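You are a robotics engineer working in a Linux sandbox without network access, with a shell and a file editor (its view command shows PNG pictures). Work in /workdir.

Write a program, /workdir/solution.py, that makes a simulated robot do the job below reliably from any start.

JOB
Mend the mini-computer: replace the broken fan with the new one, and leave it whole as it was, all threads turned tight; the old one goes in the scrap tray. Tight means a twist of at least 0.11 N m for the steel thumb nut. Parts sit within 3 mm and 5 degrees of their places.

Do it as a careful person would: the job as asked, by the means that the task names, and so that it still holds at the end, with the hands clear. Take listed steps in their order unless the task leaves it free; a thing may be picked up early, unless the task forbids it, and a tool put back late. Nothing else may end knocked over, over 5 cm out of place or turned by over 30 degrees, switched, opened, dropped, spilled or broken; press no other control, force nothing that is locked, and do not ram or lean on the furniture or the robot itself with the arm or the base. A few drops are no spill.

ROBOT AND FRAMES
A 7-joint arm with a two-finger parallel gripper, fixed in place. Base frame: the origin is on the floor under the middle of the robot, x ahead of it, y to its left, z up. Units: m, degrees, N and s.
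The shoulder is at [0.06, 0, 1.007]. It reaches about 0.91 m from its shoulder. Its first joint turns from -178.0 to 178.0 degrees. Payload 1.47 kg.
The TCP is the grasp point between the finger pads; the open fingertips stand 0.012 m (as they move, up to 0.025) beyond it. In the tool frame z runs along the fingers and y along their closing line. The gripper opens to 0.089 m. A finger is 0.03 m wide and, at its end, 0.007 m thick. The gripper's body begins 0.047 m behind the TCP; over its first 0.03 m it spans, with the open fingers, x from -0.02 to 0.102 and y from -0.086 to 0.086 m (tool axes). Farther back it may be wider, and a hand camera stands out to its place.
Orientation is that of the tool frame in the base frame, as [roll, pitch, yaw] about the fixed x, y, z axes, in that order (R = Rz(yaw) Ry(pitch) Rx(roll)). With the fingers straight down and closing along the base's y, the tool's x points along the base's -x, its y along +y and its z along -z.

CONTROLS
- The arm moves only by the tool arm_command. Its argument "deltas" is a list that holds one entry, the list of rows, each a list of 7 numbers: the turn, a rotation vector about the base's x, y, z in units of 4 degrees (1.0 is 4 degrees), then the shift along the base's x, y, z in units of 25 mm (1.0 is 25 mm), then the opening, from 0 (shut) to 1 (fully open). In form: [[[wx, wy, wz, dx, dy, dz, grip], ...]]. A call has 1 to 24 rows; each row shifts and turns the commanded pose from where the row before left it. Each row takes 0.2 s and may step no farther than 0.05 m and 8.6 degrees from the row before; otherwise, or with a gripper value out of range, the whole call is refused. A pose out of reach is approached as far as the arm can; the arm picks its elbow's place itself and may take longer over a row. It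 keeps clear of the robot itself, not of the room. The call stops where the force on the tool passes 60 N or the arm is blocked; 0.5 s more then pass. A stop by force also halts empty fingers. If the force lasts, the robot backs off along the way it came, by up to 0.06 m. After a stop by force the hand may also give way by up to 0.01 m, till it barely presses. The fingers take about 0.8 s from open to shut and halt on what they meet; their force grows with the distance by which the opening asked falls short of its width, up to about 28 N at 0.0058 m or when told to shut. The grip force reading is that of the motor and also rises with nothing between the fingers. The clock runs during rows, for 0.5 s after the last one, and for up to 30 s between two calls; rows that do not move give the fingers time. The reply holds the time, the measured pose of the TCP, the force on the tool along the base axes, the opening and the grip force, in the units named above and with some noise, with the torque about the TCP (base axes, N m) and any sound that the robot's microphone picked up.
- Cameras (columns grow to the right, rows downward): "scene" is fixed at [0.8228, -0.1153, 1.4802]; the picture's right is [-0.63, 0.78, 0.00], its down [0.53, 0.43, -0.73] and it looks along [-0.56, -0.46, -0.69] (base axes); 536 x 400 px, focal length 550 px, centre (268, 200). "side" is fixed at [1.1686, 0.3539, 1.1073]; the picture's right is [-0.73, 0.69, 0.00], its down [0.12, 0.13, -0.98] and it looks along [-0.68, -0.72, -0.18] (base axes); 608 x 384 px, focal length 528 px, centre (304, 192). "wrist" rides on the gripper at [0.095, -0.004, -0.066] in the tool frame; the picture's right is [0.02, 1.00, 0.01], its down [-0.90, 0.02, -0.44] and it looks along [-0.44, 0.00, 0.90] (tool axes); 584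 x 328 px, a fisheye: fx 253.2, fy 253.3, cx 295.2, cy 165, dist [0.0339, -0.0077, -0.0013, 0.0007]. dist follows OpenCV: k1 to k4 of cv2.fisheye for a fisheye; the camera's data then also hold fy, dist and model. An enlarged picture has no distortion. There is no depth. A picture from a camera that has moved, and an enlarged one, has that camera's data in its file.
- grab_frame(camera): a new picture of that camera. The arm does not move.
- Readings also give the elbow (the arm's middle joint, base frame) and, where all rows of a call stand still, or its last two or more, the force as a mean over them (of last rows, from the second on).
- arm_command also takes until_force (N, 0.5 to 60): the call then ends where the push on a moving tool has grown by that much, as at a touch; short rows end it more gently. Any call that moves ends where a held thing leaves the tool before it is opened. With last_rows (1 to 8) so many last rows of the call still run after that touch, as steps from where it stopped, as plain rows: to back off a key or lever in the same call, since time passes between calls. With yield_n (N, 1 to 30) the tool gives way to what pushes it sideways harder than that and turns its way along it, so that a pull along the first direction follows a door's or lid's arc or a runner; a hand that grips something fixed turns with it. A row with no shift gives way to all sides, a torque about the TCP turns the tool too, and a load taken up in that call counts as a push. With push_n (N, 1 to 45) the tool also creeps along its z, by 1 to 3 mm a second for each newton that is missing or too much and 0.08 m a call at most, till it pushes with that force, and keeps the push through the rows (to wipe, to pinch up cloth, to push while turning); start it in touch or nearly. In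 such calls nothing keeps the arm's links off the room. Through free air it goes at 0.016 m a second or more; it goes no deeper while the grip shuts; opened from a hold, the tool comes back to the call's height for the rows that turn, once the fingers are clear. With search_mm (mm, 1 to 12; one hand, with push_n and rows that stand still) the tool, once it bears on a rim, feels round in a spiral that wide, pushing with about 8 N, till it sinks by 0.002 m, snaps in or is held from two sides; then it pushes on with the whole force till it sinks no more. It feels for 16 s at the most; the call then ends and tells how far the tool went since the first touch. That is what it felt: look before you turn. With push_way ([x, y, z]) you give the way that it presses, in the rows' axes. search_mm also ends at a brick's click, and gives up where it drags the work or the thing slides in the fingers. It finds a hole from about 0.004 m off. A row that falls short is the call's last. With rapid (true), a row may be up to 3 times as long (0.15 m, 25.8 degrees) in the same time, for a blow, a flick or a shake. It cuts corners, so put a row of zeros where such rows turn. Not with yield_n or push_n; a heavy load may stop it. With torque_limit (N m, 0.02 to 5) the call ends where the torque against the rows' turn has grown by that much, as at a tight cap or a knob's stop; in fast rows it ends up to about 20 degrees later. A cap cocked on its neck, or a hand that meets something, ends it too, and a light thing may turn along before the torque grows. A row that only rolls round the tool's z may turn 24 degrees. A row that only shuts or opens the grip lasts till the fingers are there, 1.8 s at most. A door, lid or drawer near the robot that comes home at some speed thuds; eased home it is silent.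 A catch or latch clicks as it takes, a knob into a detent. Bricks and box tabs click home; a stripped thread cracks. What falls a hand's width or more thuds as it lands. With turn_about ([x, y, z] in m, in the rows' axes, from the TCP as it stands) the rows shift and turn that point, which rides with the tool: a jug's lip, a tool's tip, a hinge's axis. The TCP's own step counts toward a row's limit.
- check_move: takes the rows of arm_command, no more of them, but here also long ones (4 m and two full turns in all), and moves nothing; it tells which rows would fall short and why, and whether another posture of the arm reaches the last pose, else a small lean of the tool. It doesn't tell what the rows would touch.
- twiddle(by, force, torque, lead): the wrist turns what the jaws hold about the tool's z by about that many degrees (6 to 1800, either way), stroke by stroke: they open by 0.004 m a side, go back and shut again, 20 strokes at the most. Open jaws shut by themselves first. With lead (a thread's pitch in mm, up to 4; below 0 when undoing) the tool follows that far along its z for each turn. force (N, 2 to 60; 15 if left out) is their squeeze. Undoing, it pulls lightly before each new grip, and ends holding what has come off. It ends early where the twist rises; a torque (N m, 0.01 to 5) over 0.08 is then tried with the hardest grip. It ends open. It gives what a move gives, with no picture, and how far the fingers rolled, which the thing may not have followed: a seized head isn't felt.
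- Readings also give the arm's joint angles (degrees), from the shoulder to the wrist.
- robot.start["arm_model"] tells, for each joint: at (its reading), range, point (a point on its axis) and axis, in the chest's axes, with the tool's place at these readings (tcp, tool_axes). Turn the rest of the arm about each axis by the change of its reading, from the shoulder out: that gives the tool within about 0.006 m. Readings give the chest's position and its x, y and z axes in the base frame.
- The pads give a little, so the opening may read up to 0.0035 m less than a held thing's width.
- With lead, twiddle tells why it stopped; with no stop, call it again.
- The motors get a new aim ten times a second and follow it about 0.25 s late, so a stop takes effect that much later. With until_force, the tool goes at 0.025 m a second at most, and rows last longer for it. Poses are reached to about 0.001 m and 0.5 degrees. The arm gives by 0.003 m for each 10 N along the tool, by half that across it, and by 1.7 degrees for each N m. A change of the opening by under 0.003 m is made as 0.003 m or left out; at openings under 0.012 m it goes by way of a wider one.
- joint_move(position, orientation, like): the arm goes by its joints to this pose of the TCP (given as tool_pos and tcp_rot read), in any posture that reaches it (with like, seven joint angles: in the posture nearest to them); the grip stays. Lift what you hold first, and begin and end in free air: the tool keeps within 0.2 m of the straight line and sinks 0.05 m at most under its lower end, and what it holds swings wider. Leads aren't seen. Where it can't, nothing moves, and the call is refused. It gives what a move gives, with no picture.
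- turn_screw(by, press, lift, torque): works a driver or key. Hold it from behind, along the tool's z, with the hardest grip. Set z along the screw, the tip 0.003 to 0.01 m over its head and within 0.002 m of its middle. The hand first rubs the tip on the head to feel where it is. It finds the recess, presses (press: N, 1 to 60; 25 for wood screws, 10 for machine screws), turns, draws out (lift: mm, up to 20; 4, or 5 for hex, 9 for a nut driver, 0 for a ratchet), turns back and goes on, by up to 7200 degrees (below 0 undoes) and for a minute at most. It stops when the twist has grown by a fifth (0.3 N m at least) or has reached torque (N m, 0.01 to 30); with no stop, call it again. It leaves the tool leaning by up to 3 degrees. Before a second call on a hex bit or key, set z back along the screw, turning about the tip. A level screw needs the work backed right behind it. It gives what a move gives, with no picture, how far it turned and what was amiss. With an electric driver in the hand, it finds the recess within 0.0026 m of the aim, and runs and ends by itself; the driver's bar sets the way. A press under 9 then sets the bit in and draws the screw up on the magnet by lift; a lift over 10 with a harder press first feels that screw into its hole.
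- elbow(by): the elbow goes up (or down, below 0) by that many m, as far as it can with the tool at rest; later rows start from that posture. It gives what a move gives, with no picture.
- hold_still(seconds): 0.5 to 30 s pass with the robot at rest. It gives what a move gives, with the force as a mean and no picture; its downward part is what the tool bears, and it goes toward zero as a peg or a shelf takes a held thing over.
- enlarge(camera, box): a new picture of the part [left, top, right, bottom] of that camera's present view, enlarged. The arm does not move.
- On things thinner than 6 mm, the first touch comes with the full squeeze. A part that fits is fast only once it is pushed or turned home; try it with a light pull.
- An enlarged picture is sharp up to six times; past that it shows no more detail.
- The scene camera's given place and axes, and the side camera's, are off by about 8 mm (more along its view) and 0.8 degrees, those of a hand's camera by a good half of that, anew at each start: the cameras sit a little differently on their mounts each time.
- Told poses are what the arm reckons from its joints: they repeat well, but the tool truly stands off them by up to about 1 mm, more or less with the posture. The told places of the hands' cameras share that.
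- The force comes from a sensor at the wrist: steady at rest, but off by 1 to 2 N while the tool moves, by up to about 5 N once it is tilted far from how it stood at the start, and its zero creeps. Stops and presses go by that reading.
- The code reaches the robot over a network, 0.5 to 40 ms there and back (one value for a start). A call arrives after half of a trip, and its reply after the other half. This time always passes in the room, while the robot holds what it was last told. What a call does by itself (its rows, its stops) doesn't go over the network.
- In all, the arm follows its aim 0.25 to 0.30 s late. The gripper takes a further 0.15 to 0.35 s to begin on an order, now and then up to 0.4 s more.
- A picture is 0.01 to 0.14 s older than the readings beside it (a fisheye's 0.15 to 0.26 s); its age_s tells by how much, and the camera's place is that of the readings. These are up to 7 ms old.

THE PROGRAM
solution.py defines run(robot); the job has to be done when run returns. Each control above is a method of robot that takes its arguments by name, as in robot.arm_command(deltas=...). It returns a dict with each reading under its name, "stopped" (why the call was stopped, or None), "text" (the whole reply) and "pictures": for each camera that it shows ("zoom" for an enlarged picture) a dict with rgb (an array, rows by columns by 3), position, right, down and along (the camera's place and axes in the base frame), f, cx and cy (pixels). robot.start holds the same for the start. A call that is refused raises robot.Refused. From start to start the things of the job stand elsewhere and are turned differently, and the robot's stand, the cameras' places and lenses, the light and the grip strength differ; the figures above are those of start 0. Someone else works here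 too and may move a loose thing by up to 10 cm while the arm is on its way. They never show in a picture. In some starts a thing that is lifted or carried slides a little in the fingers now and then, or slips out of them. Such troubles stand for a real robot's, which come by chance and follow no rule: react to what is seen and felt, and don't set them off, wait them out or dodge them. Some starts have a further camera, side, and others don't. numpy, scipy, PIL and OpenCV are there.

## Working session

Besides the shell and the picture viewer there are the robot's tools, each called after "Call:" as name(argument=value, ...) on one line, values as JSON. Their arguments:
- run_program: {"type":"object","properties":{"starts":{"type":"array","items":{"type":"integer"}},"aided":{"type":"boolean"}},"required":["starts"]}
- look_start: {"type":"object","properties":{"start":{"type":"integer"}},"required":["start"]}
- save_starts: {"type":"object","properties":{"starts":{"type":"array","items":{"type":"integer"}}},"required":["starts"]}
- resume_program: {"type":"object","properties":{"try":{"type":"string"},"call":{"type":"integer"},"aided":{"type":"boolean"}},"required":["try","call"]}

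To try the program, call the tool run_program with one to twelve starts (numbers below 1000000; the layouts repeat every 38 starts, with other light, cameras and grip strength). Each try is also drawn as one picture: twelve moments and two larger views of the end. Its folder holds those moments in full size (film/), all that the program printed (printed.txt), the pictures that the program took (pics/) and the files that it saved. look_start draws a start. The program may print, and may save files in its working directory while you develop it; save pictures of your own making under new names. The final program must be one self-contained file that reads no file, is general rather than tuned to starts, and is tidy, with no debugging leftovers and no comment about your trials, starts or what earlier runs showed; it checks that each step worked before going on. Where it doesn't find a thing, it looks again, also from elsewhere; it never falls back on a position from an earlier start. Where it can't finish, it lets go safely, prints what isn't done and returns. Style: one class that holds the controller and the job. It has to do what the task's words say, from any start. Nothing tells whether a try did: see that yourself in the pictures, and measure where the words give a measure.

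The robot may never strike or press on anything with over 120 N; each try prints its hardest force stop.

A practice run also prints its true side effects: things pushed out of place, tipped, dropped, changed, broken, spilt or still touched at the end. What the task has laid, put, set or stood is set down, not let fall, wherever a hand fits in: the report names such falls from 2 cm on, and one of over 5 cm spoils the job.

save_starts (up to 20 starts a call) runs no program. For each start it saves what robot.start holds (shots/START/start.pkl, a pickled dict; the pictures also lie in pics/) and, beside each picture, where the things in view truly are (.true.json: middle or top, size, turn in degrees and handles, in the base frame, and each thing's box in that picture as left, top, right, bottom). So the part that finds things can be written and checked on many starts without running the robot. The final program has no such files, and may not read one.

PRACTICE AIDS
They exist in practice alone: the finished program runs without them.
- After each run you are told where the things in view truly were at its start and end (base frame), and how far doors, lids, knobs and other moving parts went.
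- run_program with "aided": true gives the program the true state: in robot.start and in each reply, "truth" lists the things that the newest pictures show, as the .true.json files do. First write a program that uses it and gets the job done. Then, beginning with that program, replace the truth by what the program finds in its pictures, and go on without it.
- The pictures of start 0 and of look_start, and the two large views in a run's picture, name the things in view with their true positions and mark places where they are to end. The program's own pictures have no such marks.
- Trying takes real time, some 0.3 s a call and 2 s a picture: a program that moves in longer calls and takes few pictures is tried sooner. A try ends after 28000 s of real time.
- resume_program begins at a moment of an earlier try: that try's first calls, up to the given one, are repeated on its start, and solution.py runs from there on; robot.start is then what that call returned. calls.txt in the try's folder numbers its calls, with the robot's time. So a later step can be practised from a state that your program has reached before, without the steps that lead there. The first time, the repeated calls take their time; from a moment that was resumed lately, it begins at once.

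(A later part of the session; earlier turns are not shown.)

```bash
cd /workdir && sed -n 1,520p src/job.py
```

```text
# ---------------------------------------------------------------- the controller and the job

TRIES = 8
MAP_CELL, MAP_COUNT = 0.004, 130
LEAD = 0.00075 / 360        # a nut's travel for each degree
TIGHT = 0.11                # N m
TRIAL_SHIFTS = np.array([[0, 0], [0, 0], [1, 0], [-1, 0], [0, 1], [0, -1]]) * 0.0008


class FanJob:
    """A step that is disturbed raises InterruptedError, and is then begun anew."""

    def __init__(self, robot):
        self.robot, self.now = robot, robot.start
        self.aim, self.opening = self.tool, FULL_OPENING
        joints = np.array(self.now["arm_model"]["point"]) + self.now["chest position"]
        self.shoulder, self.wrist = joints[1], apply(inverse(self.tool), joints[5])
        self.arm_length = np.linalg.norm(np.diff(joints[[1, 3, 5]], axis=0), axis=1).sum()
        self.wide = make_view(self.now["pictures"]["wrist"])
        self.mount, self.correction = inverse(self.tool) @ self.wide.T, np.eye(4)
        self.held, self.in_hand, self.unloaded, self.snapped = None, None, self.force, False
        self.table = self.plan = self.mat = self.desk = None
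        self.things, self.unknown = [], 0.0
        self.failed_grasps, self.disturbed, self.undone = [], False, []

    # ------------------------------------------------------------ moving

    @property
    def tool(self):
        T = pose(self.now["tool_pos"])
        T[:3, :3] = Rotation.from_euler("xyz", self.now["tcp_rot"], degrees=True).as_matrix()
        return T

    @property
    def force(self):
        return np.array(self.now.get("mean force", self.now["contact_force"]))

    @property
    def load(self):
        return self.force - self.unloaded

    def bearing(self, point):
        return np.degrees(np.arctan2(point[1] - self.shoulder[1], point[0] - self.shoulder[0]))

    def distance(self, points):
        return np.linalg.norm((points - self.shoulder)[..., :2], axis=-1)

    def roll(self, T):
        """How far the hand is turned from facing away from the robot."""
        return wrap(yaw_of(T) - self.bearing(T[:3, 3]))

    def stretch(self, T):
        """How far a pose of the tool lies beyond the arm's easy reach."""
        x, y, z = apply(inverse(T), self.shoulder)
        span = np.hypot(np.hypot(x, y) - np.hypot(*self.wrist[:2]), z - self.wrist[2])
        return max(0.0, span - self.arm_length + 0.025)

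    def within_reach(self, T):
        return shifted(T, -1.2 * self.stretch(T) * heading(self.bearing(T[:3, 3])))

    def follow(self, poses, **options):
        """One row for each pose. Tells whether a limit among the options ended the move."""
        for first in range(0, len(poses), 24):
            part = poses[first:first + 24]
            rows = [[*(rotation_between(a, b) / 4), *((b - a)[:3, 3] / 0.025),
                     self.opening / FULL_OPENING] for a, b in zip([self.aim] + part, part)]
            self.now = self.robot.arm_command(deltas=[np.round(rows, 7).tolist()], **options)
            self.aim, stop = part[-1], self.now["stopped"]
            self.snapped |= "snap" in (self.now.get("heard") or "")
            if stop and "until_force" in options and "asked" in stop:
                z = self.tool[2, 3]
                self.aim = at_height(min(part, key=lambda T: abs(T[2, 3] - z)), z)
                return True
            if "search_mm" in options:
                self.aim = self.tool
            elif stop or "out of reach" in self.now["text"]:
                self.aim = self.tool
                if stop and "torque_limit" in options and ("torque" in stop or "twist" in stop):
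                    return True
                raise InterruptedError(stop or "a pose is out of reach")
        return False

    def move(self, T, step=0.035, hold=0, **options):
        """Along a straight line; the hand turns by the way that keeps its camera off the robot."""
        ends = self.aim, T
        yaws = [self.bearing(end[:3, 3]) + self.roll(end) for end in ends]
        leans = [pose(yaw=-yaw) @ shifted(end, -end[:3, 3]) for yaw, end in zip(yaws, ends)]
        tilt, swing, shift = rotation_between(*leans), yaws[1] - yaws[0], (T - self.aim)[:3, 3]
        count = int(max(np.linalg.norm(shift) / step, (np.linalg.norm(tilt) + abs(swing)) / 8)) + 1
        poses = [pose(self.aim[:3, 3] + k * shift, yaws[0] + k * swing) @ turned(tilt, k) @ leans[0]
                 for k in np.arange(1, count + 1) / count]
        return self.follow(poses + poses[-1:] * hold, **options)

    def rise(self, by, **options):
        return self.move(shifted(self.aim, UP * by), **options)

    def settle(self, T):
        """Goes to T as closely as the arm's steps of a millimetre and half a degree allow."""
        self.move(T, hold=2)
        for _ in range(3):
            miss, turn = (self.tool - T)[:3, 3], rotation_between(T, self.tool)
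            miss = T[:3, :3] @ beyond(miss @ T[:3, :3], 0.0007)
            turn = T[:3, :3] @ beyond(turn @ T[:3, :3], 0.45)
            if not (miss.any() or turn.any()):
                break
            self.aim = pose(T[:3, 3] + 0.7 * miss) @ turned(turn, 0.7) @ shifted(T, -T[:3, 3])
            self.move(T, hold=2)

    def advance(self, T, force=3.0, step=0.001):
        """Sinks towards T till the tool bears on something; tells whether it does."""
        while True:
            before = self.tool[2, 3]
            if not self.move(T, step=step, until_force=force):
                return False
            if before - self.tool[2, 3] < 0.0005:
                return True

    def approach(self, T):
        """Comes down to T from right above it; tells whether the way was free."""
        self.move(at_height(T, self.aim[2, 3]), step=0.012)
        if self.advance(T, force=5, step=0.004):
            return False
        self.settle(T)
        return True

    def set_opening(self, opening):
        opening = min(opening, FULL_OPENING)
        if opening != self.opening:
            self.opening = opening
            self.follow([self.aim] * 3)

    # ------------------------------------------------------------ keeping clear

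    @property
    def workspace(self):
        far = self.distance(self.plan)
        return self.desk & (far > 0.27) & (far < 0.85)

    def cells(self, points):
        index = np.rint((points[..., :2] - self.plan[0, 0, :2]) / MAP_CELL).astype(np.int32)
        return np.clip(index, 0, 2 * MAP_COUNT)

    def heights(self, margin, without=None, hollow=False):
        """A map of how high the known things stand over the table, as solids or as open boxes."""
        heights = np.zeros(self.plan.shape[:2], np.float32)
        boxes = [apply(thing.T @ box, box_corners(1, 1, [-1, 1])) for thing in self.things
                 if thing.T is not None and thing is not self.held and thing is not without
                 for box in (thing.hollow if hollow and thing.hollow else thing.blocks)]
        for corners in sorted(boxes, key=lambda corners: corners[:, 2].max()):
            outline = cv2.convexHull(np.ascontiguousarray(self.cells(corners)[:, ::-1]))
            cv2.fillConvexPoly(heights, outline, float(corners[:, 2].max() - self.table))
        size = 2 * round(margin / MAP_CELL) + 1
        return cv2.dilate(heights, cv2.getStructuringElement(cv2.MORPH_ELLIPSE, (size, size)))

    def sunk(self, T, hull, heights):
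        """How much higher the tool has to be than at T for the hull to clear the map."""
        points = apply(T, hull)
        i, j = self.cells(points).T
        return np.max(self.table + heights[i, j] - points[:, 2])

    def travel(self, T):
        """Goes to T, or as near over it as is clear, above everything on the way."""
        load = [self.in_hand @ self.held.blocks[-1]] if self.held else []
        hull = hand_hull(self.now["grip_width"], load)
        heights = np.maximum(self.heights(0.016), self.unknown)
        yaws = [self.bearing(end[:3, 3]) + self.roll(end) for end in (self.aim, T)]
        level = -np.inf
        for k in np.linspace(0, 1, 40):
            frame = pose((1 - k) * self.aim[:3, 3] + k * T[:3, 3], (1 - k) * yaws[0] + k * yaws[1])
            for yaw, end in zip(yaws, (self.aim, T)):
                between = frame @ inverse(pose(end[:3, 3], yaw)) @ end
                level = max(level, between[2, 3] + self.sunk(between, hull, heights) + 0.012)
        step = 0.02 if self.held else 0.035
        if self.aim[2, 3] < level - 0.002:
            self.move(at_height(self.aim, level), step)
        if T[2, 3] < level:
            self.move(at_height(T, level), step)
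        clear = T[2, 3] + self.sunk(T, hull, heights) + 0.012
        self.move(at_height(T, max(T[2, 3], min(level, clear + 0.025))), step, hold=2)
        if self.aim[2, 3] > max(T[2, 3], clear) + 0.001:
            self.advance(at_height(T, max(T[2, 3], clear)), force=6, step=0.005)

    # ------------------------------------------------------------ looking

    def look(self, points=None):
        """A picture from the hand at rest, enlarged to the points if there are any."""
        for _ in range(5):
            before = self.tool
            self.now = self.robot.hold_still(seconds=0.5)
            if np.allclose(self.tool[:3, 3], before[:3, 3], atol=0.00021) and \
                    np.linalg.norm(rotation_between(before, self.tool)) < 0.18:
                break
        if points is None:
            picture = self.robot.grab_frame(camera="wrist")["pictures"]["wrist"]
        else:
            pixels = project(self.wide, points, self.tool @ self.mount)
            height, middle = self.wide.rgb.shape[0], self.wide.centre[0]
            first, last = np.array([middle - 210, 0]), np.array([middle + 210, height])
            low = np.clip(pixels.min(axis=0), first, last - 80)
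            high = np.clip(pixels.max(axis=0), low + 80, last)
            box = [int(value) for value in (*low, *high)]
            picture = self.robot.enlarge(camera="wrist", box=box)["pictures"]["zoom"]
        view = make_view(picture, self.correction)
        view.tool = view.T @ inverse(self.mount)
        view.blocks = [view.tool @ box for box in hand_blocks(self.now["grip_width"])]
        view.blocks += self.screens()
        return view

    def screens(self):
        return [thing.T @ box for thing in self.things for box in thing.screens]

    def bird_pose(self, point, height):
        """The tool's pose for a look straight down on a point."""
        camera = hand_pose(point + UP * height, self.bearing(point) - 90)
        return self.within_reach(camera @ inverse(self.mount))

    def look_at(self, thing):
        """A picture of a thing from where the open hand is about to take it."""
        self.set_opening(FULL_OPENING)
        above = apply(thing.T, (0, 0, thing.face)) + UP * (0.05 + thing.half[0] / 2)
        yaw = yaw_of(self.grasp(thing) if thing.width else thing.T)
        if abs(self.roll(pose(above, yaw))) > 135:
            yaw = self.bearing(above)
        self.travel(self.within_reach(hand_pose(above, yaw)))
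        return self.look(around(thing, thing.T, 0.015))

    def inspect(self, thing):
        """Measures a thing near where it was last seen; tells whether it is there."""
        for _ in range(3):
            before, view = thing.T, self.look_at(thing)
            seen = measure([view], thing)
            if apart(before, thing.T) < 0.01:
                break
        if not thing.width:
            return seen
        inward = heading(yaw_of(self.aim) + np.copysign(90, self.roll(self.aim)))
        self.travel(shifted(self.aim, 0.06 * inward))
        seen = measure([view, self.look(around(thing, thing.T, 0.015))], thing)
        for level in (self.table, self.table + thing.home[2, 3]):
            if -0.006 < around(thing, thing.T, 0)[:4, 2].max() - level < 0.003:
                thing.T = levelled(thing.T, level)
        return seen and tilt_of(thing.T) < 55

    def sweep(self, spot=None):
        """Yields places and pictures of them from high above, till all of the mat was seen."""
        unseen = self.workspace
        self.set_opening(FULL_OPENING)
        for _ in range(9):
            if spot is None:
                density = cv2.GaussianBlur(unseen.astype(np.float32), (0, 0), 0.06 / MAP_CELL)
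                if density.max() < 0.02:
                    return
                spot = self.plan[np.unravel_index(density.argmax(), density.shape)]
            self.travel(self.bird_pose(spot - 0.04 * heading(self.bearing(spot)), 0.33))
            view = self.look(spot + box_corners(0.17, 0.17, [0]))
            yield spot, view
            shown = ndimage.binary_erosion(shows(view, self.plan), iterations=6)
            unseen &= np.abs(self.plan - spot).max(axis=-1) > np.where(shown, 0.21, 0.07)
            spot = None

    def glints(self, view, nut):
        """Poses on the level surfaces in view at which a small spot stands out as a nut would."""
        floor = self.heights(0, nut, hollow=True)
        grid = self.plan + UP * (floor[..., None] + nut.top / 2)
        score = spottiness(colours_at(view, project(view, grid), 1.5))
        level = ndimage.morphological_gradient(floor, 5) < 0.008
        score *= level & shows(view, grid) & ndimage.binary_fill_holes(self.mat)
        peaks = (score == ndimage.maximum_filter(score, 9)) & (score > 0.07)
        return [pose(point - UP * nut.top / 2) for point in grid[peaks][np.argsort(-score[peaks])]]

    def matches(self, view, thing, spot):
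        """Poses round a spot at which the view seems to show the thing, the likeliest first."""
        if thing.drums:
            return self.glints(view, thing)
        step = np.degrees(0.003 / np.hypot(*thing.half))
        turns = np.arange(-thing.repeats / 2, thing.repeats / 2, step)
        flat = pose(spot, self.bearing(spot) if thing.T is None else yaw_of(thing.T))
        guesses = search(view, thing, flat, 0.22, turns, keep=3)
        if thing.fallen and apart(flat, thing.T) < 0.05:
            guesses += [search(view, thing, flat @ T, 0.08, turns)[0] for T in tumbles(thing)]
        freedom = (2 * ASKEW, WIDE_REACHES) if thing.fallen else (RESTING, REACHES)
        results = [fit([view], thing, guess.T, *freedom) for guess in guesses if guess.score > 0.5]
        return [result.T for result in sorted(results, key=lambda result: -result.found)
                if result.quality > SURE / 2]

    def pick_out(self, thing, spot, view):
        """Inspects the likeliest matches in a view; tells whether one of them was the thing."""
        last, tried = thing.T, []
        twins = [other.T for other in self.things
                 if other.width == thing.width and other is not thing and other.T is not None]
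        for T in self.matches(view, thing, spot):
            if len(tried) < 3 and self.workspace[tuple(self.cells(T[:3, 3]))] and \
                    all(apart(T, other) > 0.015 for other in twins + tried):
                thing.T = T
                if self.inspect(thing):
                    return True
                thing.T = last
                tried.append(T)
        return False

    def find(self, thing):
        """Looks for a thing where it was last seen, and then all over the mat."""
        last = None if thing.T is None else at_height(thing.T, self.table)[:3, 3]
        if not any(self.pick_out(thing, spot, view) for spot, view in self.sweep(last)):
            raise InterruptedError(f"the {thing.name} is not to be seen")
        thing.fallen = False

    def locate(self, thing):
        if thing is self.clamp and thing.fallen:
            self.right_clamp()
        if thing.T is None or thing.fallen or not self.inspect(thing):
            self.find(thing)

    def check_hold(self, view):
        """Measures how the held thing sits in the fingers: it may have slid or swung in them."""
        thing, best = self.held, None
        if self.has_lost():
            raise InterruptedError(f"the {thing.name} has slipped from the fingers")
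        doubt, pads = GRIPPED * [1, 1, 1, 1, 1, thing.period > 0], pose((0, 0, 0.012))
        for swing, x in product((0, -10, 10, -22, 22), (0, -0.005, 0.005)):
            swung = pads @ turned((0, 1, 0), swing) @ inverse(pads) @ self.in_hand
            for z in (0, 0.003, 0.006, 0.009):
                result = fit([view], thing, view.tool @ pose((x, 0, z)) @ swung, doubt)
                if best is None or result.quality > best.quality + 0.02:
                    best = result
            if best.quality > 0.93 * thing.clarity:
                break
        if best.quality >= SURE:
            self.in_hand = inverse(view.tool) @ best.T
        view.blocks += [view.tool @ self.in_hand @ box for box in thing.blocks]

    def has_lost(self):
        return self.held is not None and self.now["grip_width"] < self.held.width / 2

    # ------------------------------------------------------------ taking and setting down

    def grip_pose(self, thing, lean):
        """The tool's pose in the frame of a thing that it grips."""
        tips = thing.tips + 0.012 * np.sin(np.radians(lean))
        return hand_pose((0, 0, tips), 0, lean) @ pose((0, 0, -tip_length(thing.width)))

    def grasp(self, thing, goal=None):
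        """The best of the tool's poses for taking a thing: clear, in reach and upright."""
        hull, heights = hand_hull(thing.width + 0.014), self.heights(0.004, thing, hollow=True)
        edges, options = apply(thing.T, thing.shape[::5, POINT]), []
        for turn, lean, off in product(range(0, 360, thing.period or 30), range(0, 30, 3),
                                       {0, thing.leeway, -thing.leeway}):
            grip = pose((off, 0, 0)) @ self.grip_pose(thing, lean)
            T = thing.T @ pose(yaw=turn) @ grip
            reach = max(self.stretch(T), 0 if goal is None else self.stretch(goal @ grip))
            cost = lean + 2000 * abs(off) + 1500 * reach + 1e5 * max(0, reach - 0.018)
            cost += 2 * max(0, abs(self.roll(T)) - 125) + 1000 * (abs(self.roll(T)) > 165)
            cost += 15 * (turn > 0) if thing.has_front else 0.02 * abs(self.roll(T))
            cost += 60 * hidden((T @ self.mount)[:3, 3], edges, self.screens()).mean()
            cost += 20000 * max(0, self.sunk(T, hull, heights))
            cost += 3000 * max(0, self.sunk(T, hull, self.unknown))
            cost += 100 * sum(apart(T, old) < 0.008 and abs(wrap(yaw_of(T) - yaw_of(old))) < 20
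                              for old in self.failed_grasps)
            options.append((cost, T))
        return min(options, key=lambda option: option[0])[1]

    def close_on(self, thing):
        self.unloaded = self.force
        self.set_opening(0.0)
        if not -0.003 < self.now["grip_width"] - thing.width < (0.007 if thing.drums else 0.003):
            self.set_opening(max(self.now["grip_width"], thing.width) + 0.01)
            raise InterruptedError(f"the fingers missed the {thing.name}")

    def reach_round(self, thing, T):
        """Brings the fingers down on both sides of a thing."""
        out, depth = thing.T[:3, 2], thing.top - thing.tips
        hover = shifted(T, out * (depth + 0.004))
        self.set_opening(thing.width + 0.014)
        self.travel(hover)
        if not self.approach(hover) or self.advance(T, step=0.002):
            short = (self.tool - T)[:3, 3] @ out
            if short > depth / 3:
                raise InterruptedError(f"something is in the way to the {thing.name}")
            T = shifted(T, out * (short + 0.0035))
        self.settle(T)

    def take_up(self, thing):
        """Notes that the thing now rides with the tool, its x along the fingers' faces."""
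        turn = yaw_of(inverse(thing.T) @ self.tool)
        seen = inverse(self.tool) @ thing.T @ pose(yaw=turn)
        pitch = np.degrees(np.arctan2(seen[2, 0], seen[0, 0]))
        self.held, self.in_hand = thing, hand_pose(seen[:3, 3] * (1, 0, 1), 0, pitch)
        if thing.drums:
            thing.axis = pose(yaw=-turn) @ thing.axis

    def gauge(self, thing):
        """Measures a thing between the open fingers, and how large it appears from there."""
        view, before = self.look(around(thing, thing.T, 0.008)), thing.T
        if not measure([view], thing) or apart(thing.T, before) > 0.004:
            raise InterruptedError(f"the {thing.name} is no longer where it was")
        doubt = RESTING * [1, 1, 0, 0, 0, thing.period > 0]
        result = fit([view], thing, thing.T, doubt, scale=0.02)
        thing.T, thing.clarity = result.T, result.quality
        thing.shape[:, :2] *= result.scale

    def seize(self, thing, T):
        self.reach_round(thing, T)
        self.gauge(thing)
        self.close_on(thing)
        self.take_up(thing)
        self.lift()

    def holds_fast(self):
        """Tries what the fingers grip with a light pull."""
        rest = self.aim
        for _ in range(4):
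            self.rise(0.001, hold=3)
            if -self.load[2] > 1.8:
                self.move(rest)
                return True
        return False

    def lift(self):
        """Lifts the held thing clear, but gives it back if the computer comes along."""
        rest, thing = self.aim, self.held
        self.rise(0.016, step=0.002, hold=3)
        if -self.load[2] > (7 if thing is self.cover else 4):
            self.move(rest, step=0.002)
            self.release((rest @ self.in_hand)[2, 3])
            raise InterruptedError(f"the {thing.name} is stuck")

    def pick(self, thing, goal):
        T = self.grasp(thing, goal)
        self.failed_grasps.append(T)
        self.seize(thing, T)
        self.failed_grasps.clear()

    def carry(self, goal, above=0.0):
        """Brings the held thing over the goal and returns a picture of both."""
        self.travel(shifted(goal, UP * above) @ inverse(self.in_hand))
        points = around(self.held, self.tool @ self.in_hand, 0.012)
        return self.look(np.vstack([points, around(self.held, goal, 0.012)]))

    def lower_onto(self, goal, above):
        """Lowers the held thing till it rests, giving way to a chamfer; tells the gap that is left."""
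        T = goal @ inverse(self.in_hand)
        if not self.approach(shifted(T, UP * above)):
            return self.tool[2, 3] - T[2, 3]
        self.unloaded = self.force
        for remaining in (2, 1, 0):
            if not self.advance(at_height(self.aim, T[2, 3] - 0.008)):
                raise InterruptedError(f"the {self.held.name} has come to rest on nothing")
            aside = self.load * (1, 1, 0)
            if np.linalg.norm(aside) < 1.3 or not remaining:
                return self.tool[2, 3] - T[2, 3]
            self.move(shifted(self.aim, 0.0009 * aside / np.linalg.norm(aside)), hold=2)

    def feel_in(self):
        """Rubs the held thing round on its pins till it sinks; tells how far it has sunk."""
        before = self.tool[2, 3]
        self.follow([self.aim] * 4, push_n=6, search_mm=3)
        return before - self.tool[2, 3]

    def release(self, height):
        """Lets go of the held thing, which rests at that height, and takes the fingers clear."""
        thing, self.held = self.held, None
        thing.T = levelled(self.tool @ self.in_hand, height)
        self.set_opening(self.now["grip_width"] + 0.009)
        self.rise(thing.top - thing.tips + 0.008, step=0.006)
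        self.travel(self.aim)

    def parking_place(self, thing, keep_off=None):
        """A pose on the bare mat with room for the thing and the hand, near to where it is."""
        heights = self.heights(0.008, thing)
        free = self.mat & (heights == 0)
        if keep_off is not None:
            free &= np.any(np.abs(apply(inverse(keep_off), self.plan)[..., :2]) > 1.05, axis=-1)
        room = ndimage.distance_transform_edt(free) * MAP_CELL
        spots = self.plan[::2, ::2][free[::2, ::2]]
        outline = apply(thing.blocks[-1], np.mgrid[-1:1:7j, -1:1:7j, 0:1].reshape(3, -1).T)
        far = self.distance(spots)
        base = np.linalg.norm((spots - thing.T[:3, 3])[:, :2], axis=1)
        base += 3 * np.maximum(0, far - 0.67) + 3 * np.maximum(0, 0.36 - far) + 9 * (far > 0.74)
        wanted, inland = (0.025, 0.0) if thing is self.cover else (0.045, 0.12)
        edge_gap = ndimage.distance_transform_edt(self.desk)[tuple(self.cells(spots).T)] * MAP_CELL
        base += 2 * np.maximum(0, inland - edge_gap)
        yaws, costs = yaw_of(self.case.T) + np.arange(-120, 61, 15), []
        for yaw in yaws:
            i, j = self.cells(spots[:, None] + apply(pose(yaw=yaw), outline)).T
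            cramped = np.maximum(0, 1 - room[i, j] / wanted)
            costs.append(base + 0.6 * cramped.max(axis=0) ** 2 + 2 * cramped.mean(axis=0)
                         + 5 * np.any(heights[i, j] > 0, axis=0)
                         + 0.0005 * abs(yaw - yaw_of(self.case.T)))
        costs = np.array(costs)
        hull, grip = hand_hull(thing.width + 0.014), self.grip_pose(thing, 0)
        for index in np.argsort(costs, axis=None)[:3000]:
            turn, spot = np.unravel_index(index, costs.shape)
            T = pose(spots[spot], yaws[turn])
            if self.sunk(T @ grip, hull, np.maximum(heights, self.unknown)) < 0 and \
                    abs(self.roll(T)) < 120 and self.stretch(T @ self.grip_pose(thing, 15)) == 0:
                return T
        raise InterruptedError(f"there is no room for the {thing.name}")

    def set_down(self, goal):
        self.check_hold(self.carry(goal))
        if self.lower_onto(goal, 0.006) > 0.003:
            self.mat &= np.linalg.norm(self.plan - goal[:3, 3], axis=-1) > 0.03
            raise InterruptedError(f"something lies where the {self.held.name} was to go")
        self.release(self.table)

    def right_clamp(self):
        """If the clamp has fallen on its side, the fingers' edges tip it back on its base."""
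        toppled = make_toppled_clamp(*self.mm[1:] * 1000)
        for _ in range(4):
            spot, view = next(self.sweep(self.clamp.T[:3, 3]))
            if not self.pick_out(toppled, spot, view) or tilt_of(toppled.T) > 20:
                return
            self.clamp.T = levelled(toppled.T @ pose(yaw=90), self.table)
            T, way = self.grasp(toppled), toppled.T[:3, 0]
            self.reach_round(toppled, shifted(T, -0.017 * way))
            self.move(shifted(T, 0.012 * way), step=0.002, until_force=8)
            self.rise(0.03, step=0.006)
        raise InterruptedError("the clamp stays on its side")
```

```bash
cd /workdir && sed -n 520,1040p src/job.py
```

```text
        raise InterruptedError("the clamp stays on its side")

    def on_mat(self, thing):
        return not thing.fallen and around(thing, thing.T, 0)[:4, 2].max() < self.table + 0.004

    def put_aside(self, thing):
        if self.held is not thing:
            self.locate(thing)
            if self.on_mat(thing):
                return
        for_cover = None
        if thing.drums:
            for_cover = self.parking_place(self.cover) @ self.cover.blocks[-1]
        goal = self.parking_place(thing, for_cover)
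        if self.held is not thing:
            self.pick(thing, goal)
        self.set_down(goal)

    # ------------------------------------------------------------ getting to know the place

    def find_computer(self):
        """Finds the cover from two places high above it; returns its pose and its scale."""
        level = self.robot.start["tool_pos"][2] - 0.25
        scene = make_view(self.robot.grab_frame(camera="scene")["pictures"]["scene"])
        pixel = dark_spot(scene)
        guess = on_plane(scene, scene.centre if pixel is None else pixel, level)
        aside = heading(self.bearing(guess) + 90)
        for spot in (guess + k * aside for k in (0, 0.2, -0.2, 0.4, -0.4)):
            T, bearing = self.bird_pose(spot, 0.38), self.bearing(spot)
            angles = Rotation.from_matrix(T[:3, :3]).as_euler("xyz", degrees=True)
            self.now = self.robot.joint_move(position=T[:3, 3].tolist(), orientation=angles.tolist(),
                                             like=[float(bearing), 10, 0, 90, 0, 50, 0])
            self.aim = T
            first = self.look(spot + box_corners(0.2, 0.2, [0]))
            match = search(first, make_cover(1, 1, False), pose(spot), 0.18,
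                           bearing + np.arange(-90, 90, 3), np.geomspace(0.74, 1.36, 17))[0]
            match = fit_cover([first], match.T, match.scale)
            if match.quality < SURE:
                continue
            seen = match.T[:3, 3]
            way = aside * np.sign(aside @ (seen - first.T[:3, 3]))
            self.move(shifted(T, 0.1 * way), hold=2)
            second = self.look(seen + box_corners(0.17, 0.17, [0]))
            outline = make_cover(match.scale, 1, False)
            other = fit_cover([second], search(second, outline, match.T, 0.04, [0])[0].T, match.scale)
            if other.quality >= SURE:
                base = (second.T - first.T)[:3, 3]
                depth = base @ base / (base @ (base - other.T[:3, 3] + seen))
                place = first.T[:3, 3] + depth * (seen - first.T[:3, 3])
                yaw = self.bearing(place) + wrap(yaw_of(match.T) - self.bearing(place), 180)
                return pose(place, yaw), match.scale * depth
        raise InterruptedError("the computer is not to be seen")

    def feel_height(self, point, yaw):
        """The height of the surface near a point, by a touch with the shut fingers."""
        self.set_opening(0.0)
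        T = hand_pose(point + UP * (tip_length(0) + 0.022), yaw)
        self.move(at_height(T, self.aim[2, 3]))
        self.move(T, step=0.02)
        if not self.advance(shifted(T, -0.045 * UP)):
            raise InterruptedError("the fingers feel nothing where a surface was seen")
        height = self.tool[2, 3] - tip_length(0)
        self.rise(0.09)
        self.set_opening(FULL_OPENING)
        return height

    def correct_mount(self, change):
        self.correction, self.mount = self.correction @ change, self.mount @ change

    def calibrate(self, T, scale):
        """Learns how the camera truly sits on the hand, from looks at the cover and a touch."""
        centre, views = T[:3, 3], []
        bearing = self.bearing(centre)
        for roll, aside, height in ((0, 0.06, 0.13), (0, -0.06, 0.13), (-105, 0, 0.09),
                                    (0, 0, 0.09), (105, 0, 0.09)):
            point = centre + aside * heading(bearing + 90) + UP * height
            self.move(self.within_reach(hand_pose(point, bearing + roll)), hold=2)
            views.append(self.look(around(make_cover(scale, 1), T, 0.02)))
        change, T, scale = rough_mount(views, T, scale)
        result = fit_cover(views, T, scale, MOUNT)
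        if result.quality < CERTAIN:
            raise InterruptedError("the looks at the cover don't agree")
        self.correct_mount(change @ result.mount)
        spots = apply(result.T, np.array([[0, 0.052, 0], [0, -0.052, 0]]) * result.scale)
        spot = min(spots, key=lambda point: np.linalg.norm(point - self.shoulder)) + UP * PLATE / 1000
        higher = self.feel_height(spot, yaw_of(T)) - spot[2]
        self.correct_mount(inverse(self.mount) @ pose((0, 0, -higher)) @ self.mount)
        return shifted(result.T, UP * (higher + PLATE / 1000)), result.scale

    def map_mat(self):
        """Maps where the mat is bare or bears known things, and how far the desk goes."""
        self.plan[..., 2] = self.table
        mat = np.zeros(self.plan.shape[:2], bool)
        for view in self.overviews:
            colour, pixels = mat_colour(view.rgb), project(view, self.plan)
            if colour is not None:
                mat |= mat_mask(colours_at(view, pixels, 1.0), colour) & in_picture(view, pixels)
        self.mat = largest(ndimage.binary_opening(mat, iterations=2) | (self.heights(0.016) > 0))
        outline = cv2.convexHull(cv2.findNonZero(self.mat.astype(np.uint8)))
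        self.desk = cv2.fillConvexPoly(np.zeros(mat.shape, np.uint8), outline, 1) > 0
        self.map_unknown()

    def map_unknown(self):
        """All else is taken to rise from the mat, and the leaflet to be a ramp with sheer sides."""
        depth = ndimage.distance_transform_edt(~self.mat) * MAP_CELL
        heights = np.where(self.desk, 2 * depth - 0.01, depth)
        offsets = self.plan - self.case.T[:3, 3]
        leaflet = offsets[largest(self.desk & (depth > 0.04))]
        if len(leaflet):
            gaps = np.linalg.norm(leaflet, axis=1)
            back = leaflet[gaps < gaps.min() + 0.008].mean(axis=0)
            behind = offsets @ back / np.linalg.norm(back) - gaps.min() + 0.04
            clear = ndimage.binary_erosion(ndimage.binary_fill_holes(self.mat), iterations=4)
            heights = np.maximum(heights, 2 * behind * ~clear)
        self.unknown = np.clip(heights, 0, 0.3)

    def find_tray(self):
        """The tray is the big red thing on the mat; its size is measured from right above it."""
        grid, red = self.plan + UP * 0.023, np.zeros(self.mat.shape, bool)
        for view in self.overviews:
            tint = chroma(colours_at(view, project(view, grid), 1.0))[..., 0]
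            red |= (tint < -0.45) & shows(view, grid)
        patch = largest(ndimage.binary_opening(red & self.desk & ~self.mat, iterations=3))
        for spot, view in self.sweep(self.plan[patch].mean(axis=0) if patch.any() else None):
            match = search(view, make_tray(1), pose(spot), 0.15, np.arange(0, 90, 3),
                           np.geomspace(0.75, 1.3, 19))[0]
            result = fit([view], make_tray(match.scale), match.T, RESTING, scale=0.05)
            floor = colours_at(view, project(view, plan_grid(result.T[:3, 3], 3, 0.01)), 1.0)
            if result.quality >= SURE and np.median(chroma(floor)[..., 0]) < -0.3:
                self.tray = make_tray(match.scale * result.scale)
                self.tray.T = result.T
                self.things.append(self.tray)
                return
        raise InterruptedError("the scrap tray is not to be seen")

    def make_computer(self, top, s):
        """The models of the computer's parts, from the pose of the cover's top face."""
        h = (top[2, 3] - self.table) / (RIM + PLATE) * 1000
        self.mm = np.array([s, s, h]) / 1000
        self.case, self.cover, self.clamp = make_case(s, h), make_cover(s, h), make_clamp(s, h)
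        self.old_fan = make_fan("broken fan", s, h, BRIGHT)
        self.new_fan = make_fan("new fan", s, h, BLUE)
        self.nuts, self.stud = [make_nut(s, h), make_nut(s, h)], make_stud(s, h)
        self.things = [self.case, self.cover, self.clamp, self.old_fan, self.new_fan, *self.nuts]
        self.case.T = at_height(top, self.table)
        self.cover.home = pose(self.mm * (0, 0, RIM))
        self.clamp.home = pose(self.mm * (0, 0, FAN_SEAT + FAN_HEIGHT))
        self.old_fan.home = self.new_fan.home = pose(self.mm * (0, 0, FAN_SEAT))
        for nut, stud in zip(self.nuts, STUDS):
            nut.home, nut.caught_at = pose(self.mm * (*stud, RIM + PLATE)), np.inf
        for thing in (self.cover, *self.nuts):
            thing.T = self.case.T @ thing.home

    def survey(self):
        top, scale = self.calibrate(*self.find_computer())
        self.table = top[2, 3] - (RIM + PLATE) / 1000
        centre = at_height(top, self.table)[:3, 3]
        self.plan, self.overviews = plan_grid(centre, MAP_COUNT, MAP_CELL), []
        self.make_computer(top, scale)
        for turn, aside in ((115, 0.16), (-90, 0.12), (-135, 0.28)):
            self.travel(self.bird_pose(centre + aside * heading(self.bearing(centre) + turn), 0.42))
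            self.overviews.append(self.look())
        self.map_mat()
        spot = self.parking_place(self.nuts[0])
        self.travel(hand_pose(spot[:3, 3] + UP * 0.14, yaw_of(spot)))
        self.table = self.feel_height(spot[:3, 3], yaw_of(spot))
        self.make_computer(top, scale)
        self.map_mat()

    def find_new_fan(self):
        self.find(self.new_fan)
        self.map_mat()

    # ------------------------------------------------------------ the nuts

    def plan_strokes(self, nut, place):
        """The lean and the half width of the widest strokes that the arm can make at a place."""
        bearing = self.bearing(place)
        for lean, swing in [(0, 108)] + [(lean, 48) for lean in range(3, 30, 3)]:
            ends = [pose(place, bearing + k * swing) @ self.grip_pose(nut, lean) for k in (1, -1)]
            if max(map(self.stretch, ends)) < 0.005:
                break
        return lean, swing

    def wind(self, nut, degrees, lead=0.0, pace=18.0, **options):
        """Turns the hand about the nut's axis; above zero is the way that undoes."""
        if self.aim[2, 2] > -0.999:
            pace = min(pace, 5.0)
        count, axis = int(abs(degrees) / pace) + 1, nut.T[:3, 3]
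        poses = [pose(axis + UP * lead * angle, angle) @ pose(-axis) @ self.aim
                 for angle in np.arange(1, count + 1) * degrees / count]
        start = self.roll(self.aim)
        stopped = self.follow(poses, rapid=pace > 8, **options)
        nut.T = shifted(nut.T, UP * lead * (self.roll(self.aim) - start))
        return stopped

    def begin_stroke(self, nut, way):
        """Swings the open fingers round the nut to where a stroke that way begins."""
        lean, swing = self.plan_strokes(nut, nut.T[:3, 3])
        yaw = self.bearing(nut.T[:3, 3]) - way * swing
        T = pose(nut.T[:3, 3], yaw) @ self.grip_pose(nut, lean)
        self.set_opening(nut.width + 0.009)
        self.wind(nut, self.roll(T) - self.roll(self.aim))
        self.settle(T)

    def centre_on(self, nut, way):
        """Finds the nut's axis from both ends of a stroke, so that the camera's errors cancel."""
        lean, swing = self.plan_strokes(nut, nut.T[:3, 3])
        yaw = self.bearing(nut.T[:3, 3]) + way * min(swing, 72)
        self.reach_round(nut, pose(nut.T[:3, 3], yaw) @ self.grip_pose(nut, lean))
        views = [self.look(around(nut, nut.T, 0.008))]
        self.begin_stroke(nut, way)
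        views.append(self.look(around(nut, nut.T, 0.008)))
        result = fit(views, nut, nut.T, ASKEW * [1, 1, 1, 0, 0, 0], (0.002, 0.001, 0.001))
        if result.quality >= SURE / 2:
            nut.T = result.T

    def on_stud(self, nut):
        off = inverse(self.case.T @ nut.home) @ nut.T
        return self.held is not nut and np.hypot(*off[:2, 3]) < 0.005 and abs(off[2, 3]) < 0.012

    def find_on_stud(self, nut):
        """Looks for the closed case and a nut; tells whether the nut is on its stud."""
        if self.held is not nut:
            before, riders = self.cover.T, [self.case, *filter(self.on_stud, self.nuts)]
            self.locate(self.cover)
            for thing in riders:
                thing.T = levelled(self.cover.T @ inverse(before) @ thing.T, thing.T[2, 3])
            self.locate(nut)
        return self.on_stud(nut)

    def unscrew(self, nut):
        swing = self.plan_strokes(nut, nut.T[:3, 3])[1]
        for _ in range(3600 // (2 * swing)):
            self.begin_stroke(nut, 1)
            self.close_on(nut)
            self.wind(nut, 2 * swing, LEAD)
            if not self.holds_fast():
                nut.T = shifted(nut.T, UP * 0.004)
                return self.take_up(nut)
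        raise InterruptedError("the nut doesn't come off")

    def remove_nut(self, nut):
        if self.find_on_stud(nut):
            self.centre_on(nut, 1)
            self.unscrew(nut)
        self.put_aside(nut)

    def tip_up(self, nut):
        """Tips a fallen nut by a quarter turn, or first lays it where that can be done."""
        T = self.grasp(nut)
        turn = wrap(yaw_of(T) - yaw_of(nut.T)) if nut.posture == LYING else 0
        if abs(turn) > 1 or tilt_of(T) < 176:
            place = self.parking_place(nut)[:3, 3]
            self.seize(nut, T)
            return self.set_down(pose(place, self.bearing(place) + turn / 2))
        self.seize(nut, T @ pose((0.008, 0, 0)))
        # Only near the cover's edge is there room for the hand to lie that low.
        spots = apply(self.cover.T, self.mm * [[k * x, k * y, PLATE] for k in (1, -1)
                                               for x, y in ((70, -55), (70, 0), (0, 58))])
        tipped = turned((0, -1, 0), 78) @ pose((0, 0, -0.009))
        goals = [pose(spot + UP * 0.0105, self.bearing(spot) + turn) @ tipped
                 for spot in spots for turn in (-55, 55)]
        hull = hand_hull(nut.width + 0.009)
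        heights = np.maximum(self.heights(0.008), self.unknown)
        goal = min(goals, key=lambda T: 0.01 * self.distance(T[:3, 3]) + self.sunk(
            T @ inverse(self.in_hand), hull, heights))
        self.travel(goal @ inverse(self.in_hand))
        self.lower_onto(goal, 0.008)
        self.release(spots[0, 2])

    def stand_up(self, nut):
        for _ in range(6):
            if nut.posture == UPRIGHT:
                return
            if self.held is nut:
                self.put_aside(nut)
            else:
                self.tip_up(nut)
            self.locate(nut)
        raise InterruptedError("the nut doesn't stand up")

    def start_nut(self, nut):
        """Sets a nut on its stud and turns it till the thread has caught."""
        place = (self.case.T @ nut.home)[:3, 3]
        lean, swing = self.plan_strokes(nut, place)
        seat = pose(place, self.bearing(place) + swing)
        if self.held is not nut:
            self.pick(nut, seat)
        for shift in TRIAL_SHIFTS:
            view = self.carry(seat, 0.016 + 0.001 * lean)
            self.check_hold(view)
            stud = fit([view], self.stud, search(view, self.stud, seat, 0.002, [0])[0].T,
                       RESTING * [1, 1, 0, 0, 0, 0], (0.0005, 0.0004))
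            goal = (stud.T if stud.quality >= SURE else seat) @ pose((*shift, 0))
            self.lower_onto(goal, self.stud.top + 0.003)
            nut.T = pose((self.aim @ self.in_hand)[:3, 3])
            self.rise(-0.0008)
            self.wind(nut, -2 * swing, LEAD, pace=8)
            if self.holds_fast():
                self.held, nut.caught_at = None, nut.T[2, 3]
                return
        self.put_aside(nut)
        raise InterruptedError("the nut's thread doesn't catch")

    def turn_hard(self, nut):
        """Turns on slowly while the pads slip, or till the twist is ample; tells the twist."""
        self.begin_stroke(nut, -1)
        unloaded, highest = self.now["torque"][2], [0.0] * 3
        self.close_on(nut)
        for _ in range(16):
            self.wind(nut, -6, pace=3)
            highest = sorted([*highest, self.now["torque"][2] - unloaded])[1:]
            if np.mean(highest) > 2 * TIGHT:
                break
        return np.mean(highest)

    def tighten(self, nut):
        """Runs a nut down and turns it tight; tells the twist that was reached."""
        swing, twists = self.plan_strokes(nut, nut.T[:3, 3])[1], []
        for _ in range(3600 // (2 * swing)):
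            self.begin_stroke(nut, -1)
            self.close_on(nut)
            if self.wind(nut, -2 * swing, LEAD, torque_limit=0.08):
                twists = [self.turn_hard(nut)]
                while 0.7 * TIGHT < twists[-1] < 1.6 * TIGHT and len(twists) < 3:
                    twists.append(self.turn_hard(nut))
                if twists[-1] > 0.7 * TIGHT:
                    return max(twists)
        raise InterruptedError("the nut doesn't come down")

    def fasten(self, nut):
        if self.find_on_stud(nut):
            self.centre_on(nut, -1)
        else:
            self.stand_up(nut)
            self.start_nut(nut)
        reached = self.tighten(nut)
        if nut.T[2, 3] > nut.caught_at - 0.0012:
            self.unscrew(nut)
            raise InterruptedError("the nut jams in its first turns")
        if reached < TIGHT:
            self.undone.append(f"a nut took only {reached:.2f} N m before the pads slipped")
        self.take_up(nut)
        self.release(nut.T[2, 3])

    # ------------------------------------------------------------ inside the case

    def learn_seat(self, thing):
        """Finds a part in the open case and notes where it belongs."""
        self.locate(self.case)
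        view = self.look(around(self.case, self.case.T, 0.005))
        guess = search(view, thing, self.case.T @ thing.home, 0.06, [0])[0]
        result = fit([view], thing, guess.T, RESTING, scale=0.005)
        if result.quality < SURE or not measure([view], self.case):
            raise InterruptedError(f"the {thing.name} is not to be seen in the case")
        thing.T, thing.home = result.T, pose((inverse(self.case.T) @ result.T)[:3, 3])
        if thing is self.clamp:
            self.case.hollow += [thing.home @ post for post in thing.posts]
        else:
            self.new_fan.home = thing.home

    def in_tray(self, thing):
        """Looks whether a thing lies on the tray's floor."""
        self.locate(self.tray)
        self.locate(thing)
        corners = apply(inverse(self.tray.T), around(thing, thing.T, 0))
        return np.all(np.abs(corners[:, :2]) < self.tray.half) and thing.T[2, 3] < self.table + 0.012

    def scrap(self, thing):
        if self.held is not thing and self.in_tray(thing):
            return
        floor = self.table + 0.004
        goals = [at_height(self.tray.T, floor) @ pose(yaw=turn) for turn in range(0, 360, 90)]
        hull, heights = hand_hull(thing.width + 0.009), self.heights(0.004, self.tray)
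        grip = self.grip_pose(thing, 0)
        goal = min(goals, key=lambda T: abs(self.roll(T)) + 10 * max(0, abs(self.roll(T)) - 130)
                   + 1e5 * max(0, self.sunk(T @ grip, hull, heights) + 0.002)
                   + 1e4 * max(0, self.sunk(T @ grip, hull, self.unknown)))
        if self.held is not thing:
            self.pick(thing, goal)
        self.travel(goal @ inverse(self.in_hand))
        view = self.look(around(self.tray, self.tray.T, 0.01))
        self.check_hold(view)
        within = inverse(self.tray.T) @ goal
        if not measure([view], self.tray):
            self.put_aside(thing)
            raise InterruptedError("the scrap tray is no longer where it was")
        if self.lower_onto(at_height(self.tray.T @ within, floor), 0.028) > 0.006:
            raise InterruptedError(f"the {thing.name} doesn't reach the tray's floor")
        self.release(floor)
        if not self.in_tray(thing):
            raise InterruptedError(f"the {thing.name} doesn't lie in the tray")

    def press_home(self):
        """Presses the held part down, ever harder and straight; tells whether it has snapped in."""
        rest = self.aim
        for _ in range(40):
            if self.snapped or self.load[2] > 51:
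                break
            self.move(shifted(self.aim, (*(self.load[:2] * 0.0002), -0.0015)), step=0.0008, hold=3)
        self.move(at_height(rest, self.tool[2, 3]), step=0.003, hold=2)
        self.snapped = self.holds_fast()
        return self.snapped

    def in_place(self, thing):
        """Whether a part sits where it belongs: the clamp was felt, the others are looked at."""
        if thing is self.clamp:
            return self.snapped
        self.locate(thing)
        if thing is not self.cover:
            self.locate(self.case)
        off = inverse(self.case.T @ thing.home) @ thing.T
        turn = max(tilt_of(off), abs(wrap(yaw_of(off), thing.period)))
        return np.linalg.norm(off[:3, 3]) < 0.0025 and turn < 2.5

    def insert(self, thing):
        """Lowers the held part into its place; tells whether it has gone in."""
        play = 0.003 if thing is self.clamp else 0.0015
        for _ in range(4):
            self.travel(self.case.T @ thing.home @ inverse(self.in_hand))
            view = self.look(np.vstack([around(self.case, self.case.T, 0.005)[4:],
                                        around(thing, self.tool @ self.in_hand, 0.008)]))
            self.check_hold(view)
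            if thing is not self.cover and not measure([view], self.case):
                break
            self.snapped = False
            gap = self.lower_onto(self.case.T @ thing.home, 0.012)
            if play < gap < 0.009:
                gap -= self.feel_in()
            if gap <= play and (thing is not self.clamp or self.press_home()):
                return True
        return False

    def install(self, thing):
        if self.held is not thing and not self.on_mat(thing):
            if self.in_place(thing):
                return
            self.put_aside(thing)
        if self.held is not thing:
            self.locate(self.case)
            self.locate(thing)
            self.pick(thing, self.case.T @ thing.home)
        if not self.insert(thing):
            self.put_aside(thing)
            raise InterruptedError(f"the {thing.name} doesn't go in")
        self.release((self.case.T @ thing.home)[2, 3])
        if not self.in_place(thing):
            raise InterruptedError(f"the {thing.name} doesn't sit in its place")

    # ------------------------------------------------------------ the job

    def recover(self):
        """Gets the hand into free air after a step was disturbed."""
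        self.now = self.robot.hold_still(seconds=1.5)
        if self.has_lost():
            thing, self.held = self.held, None
            thing.T, thing.fallen = levelled(self.tool @ self.in_hand, self.table), True
        if self.held:
            self.lift()
        else:
            self.set_opening(max(self.opening, self.now["grip_width"] + 0.009))
            T = shifted(self.aim, UP * 0.02)
            self.move(self.within_reach(T) if self.stretch(T) > 0.015 else T, step=0.005)

    def attempt(self, step, *arguments):
        for _ in range(TRIES):
            try:
                if self.disturbed:
                    self.recover()
                self.disturbed = False
                step(*arguments)
                return True
            except (InterruptedError, self.robot.Refused) as trouble:
                print(f"Disturbed: {trouble}")
                self.disturbed = True
        return False

    def let_go(self):
        """Sets down whatever is still held, and takes the hand clear."""
        if self.held and not self.attempt(self.put_aside, self.held) and self.held:
            self.advance(at_height(self.aim, self.table), step=0.002)
            self.release(self.table)
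        self.set_opening(max(self.opening, self.now["grip_width"] + 0.009))
        self.rise(0.08, step=0.01)

    def steps(self):
        yield "finding the computer", self.survey
        yield "finding the scrap tray", self.find_tray
        yield "finding the new fan", self.find_new_fan
        for nut in self.nuts:
            yield "taking off the nuts", self.remove_nut, nut
        yield "taking off the cover", self.put_aside, self.cover
        yield "finding the clamp", self.learn_seat, self.clamp
        yield "taking out the clamp", self.put_aside, self.clamp
        yield "finding the broken fan", self.learn_seat, self.old_fan
        yield "scrapping the broken fan", self.scrap, self.old_fan
        for part in (self.new_fan, self.clamp, self.cover):
            yield f"fitting the {part.name}", self.install, part
        for nut in self.nuts:
            yield "tightening the nuts", self.fasten, nut

    def work(self):
        for name, *step in self.steps():
            if not self.attempt(*step):
                self.undone.append(f"{name}, and all that comes after it")
                break
        self.attempt(self.let_go)
        print(f"Not done: {'; '.join(self.undone)}." if self.undone else "Done.")


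def run(robot):
    FanJob(robot).work()
```

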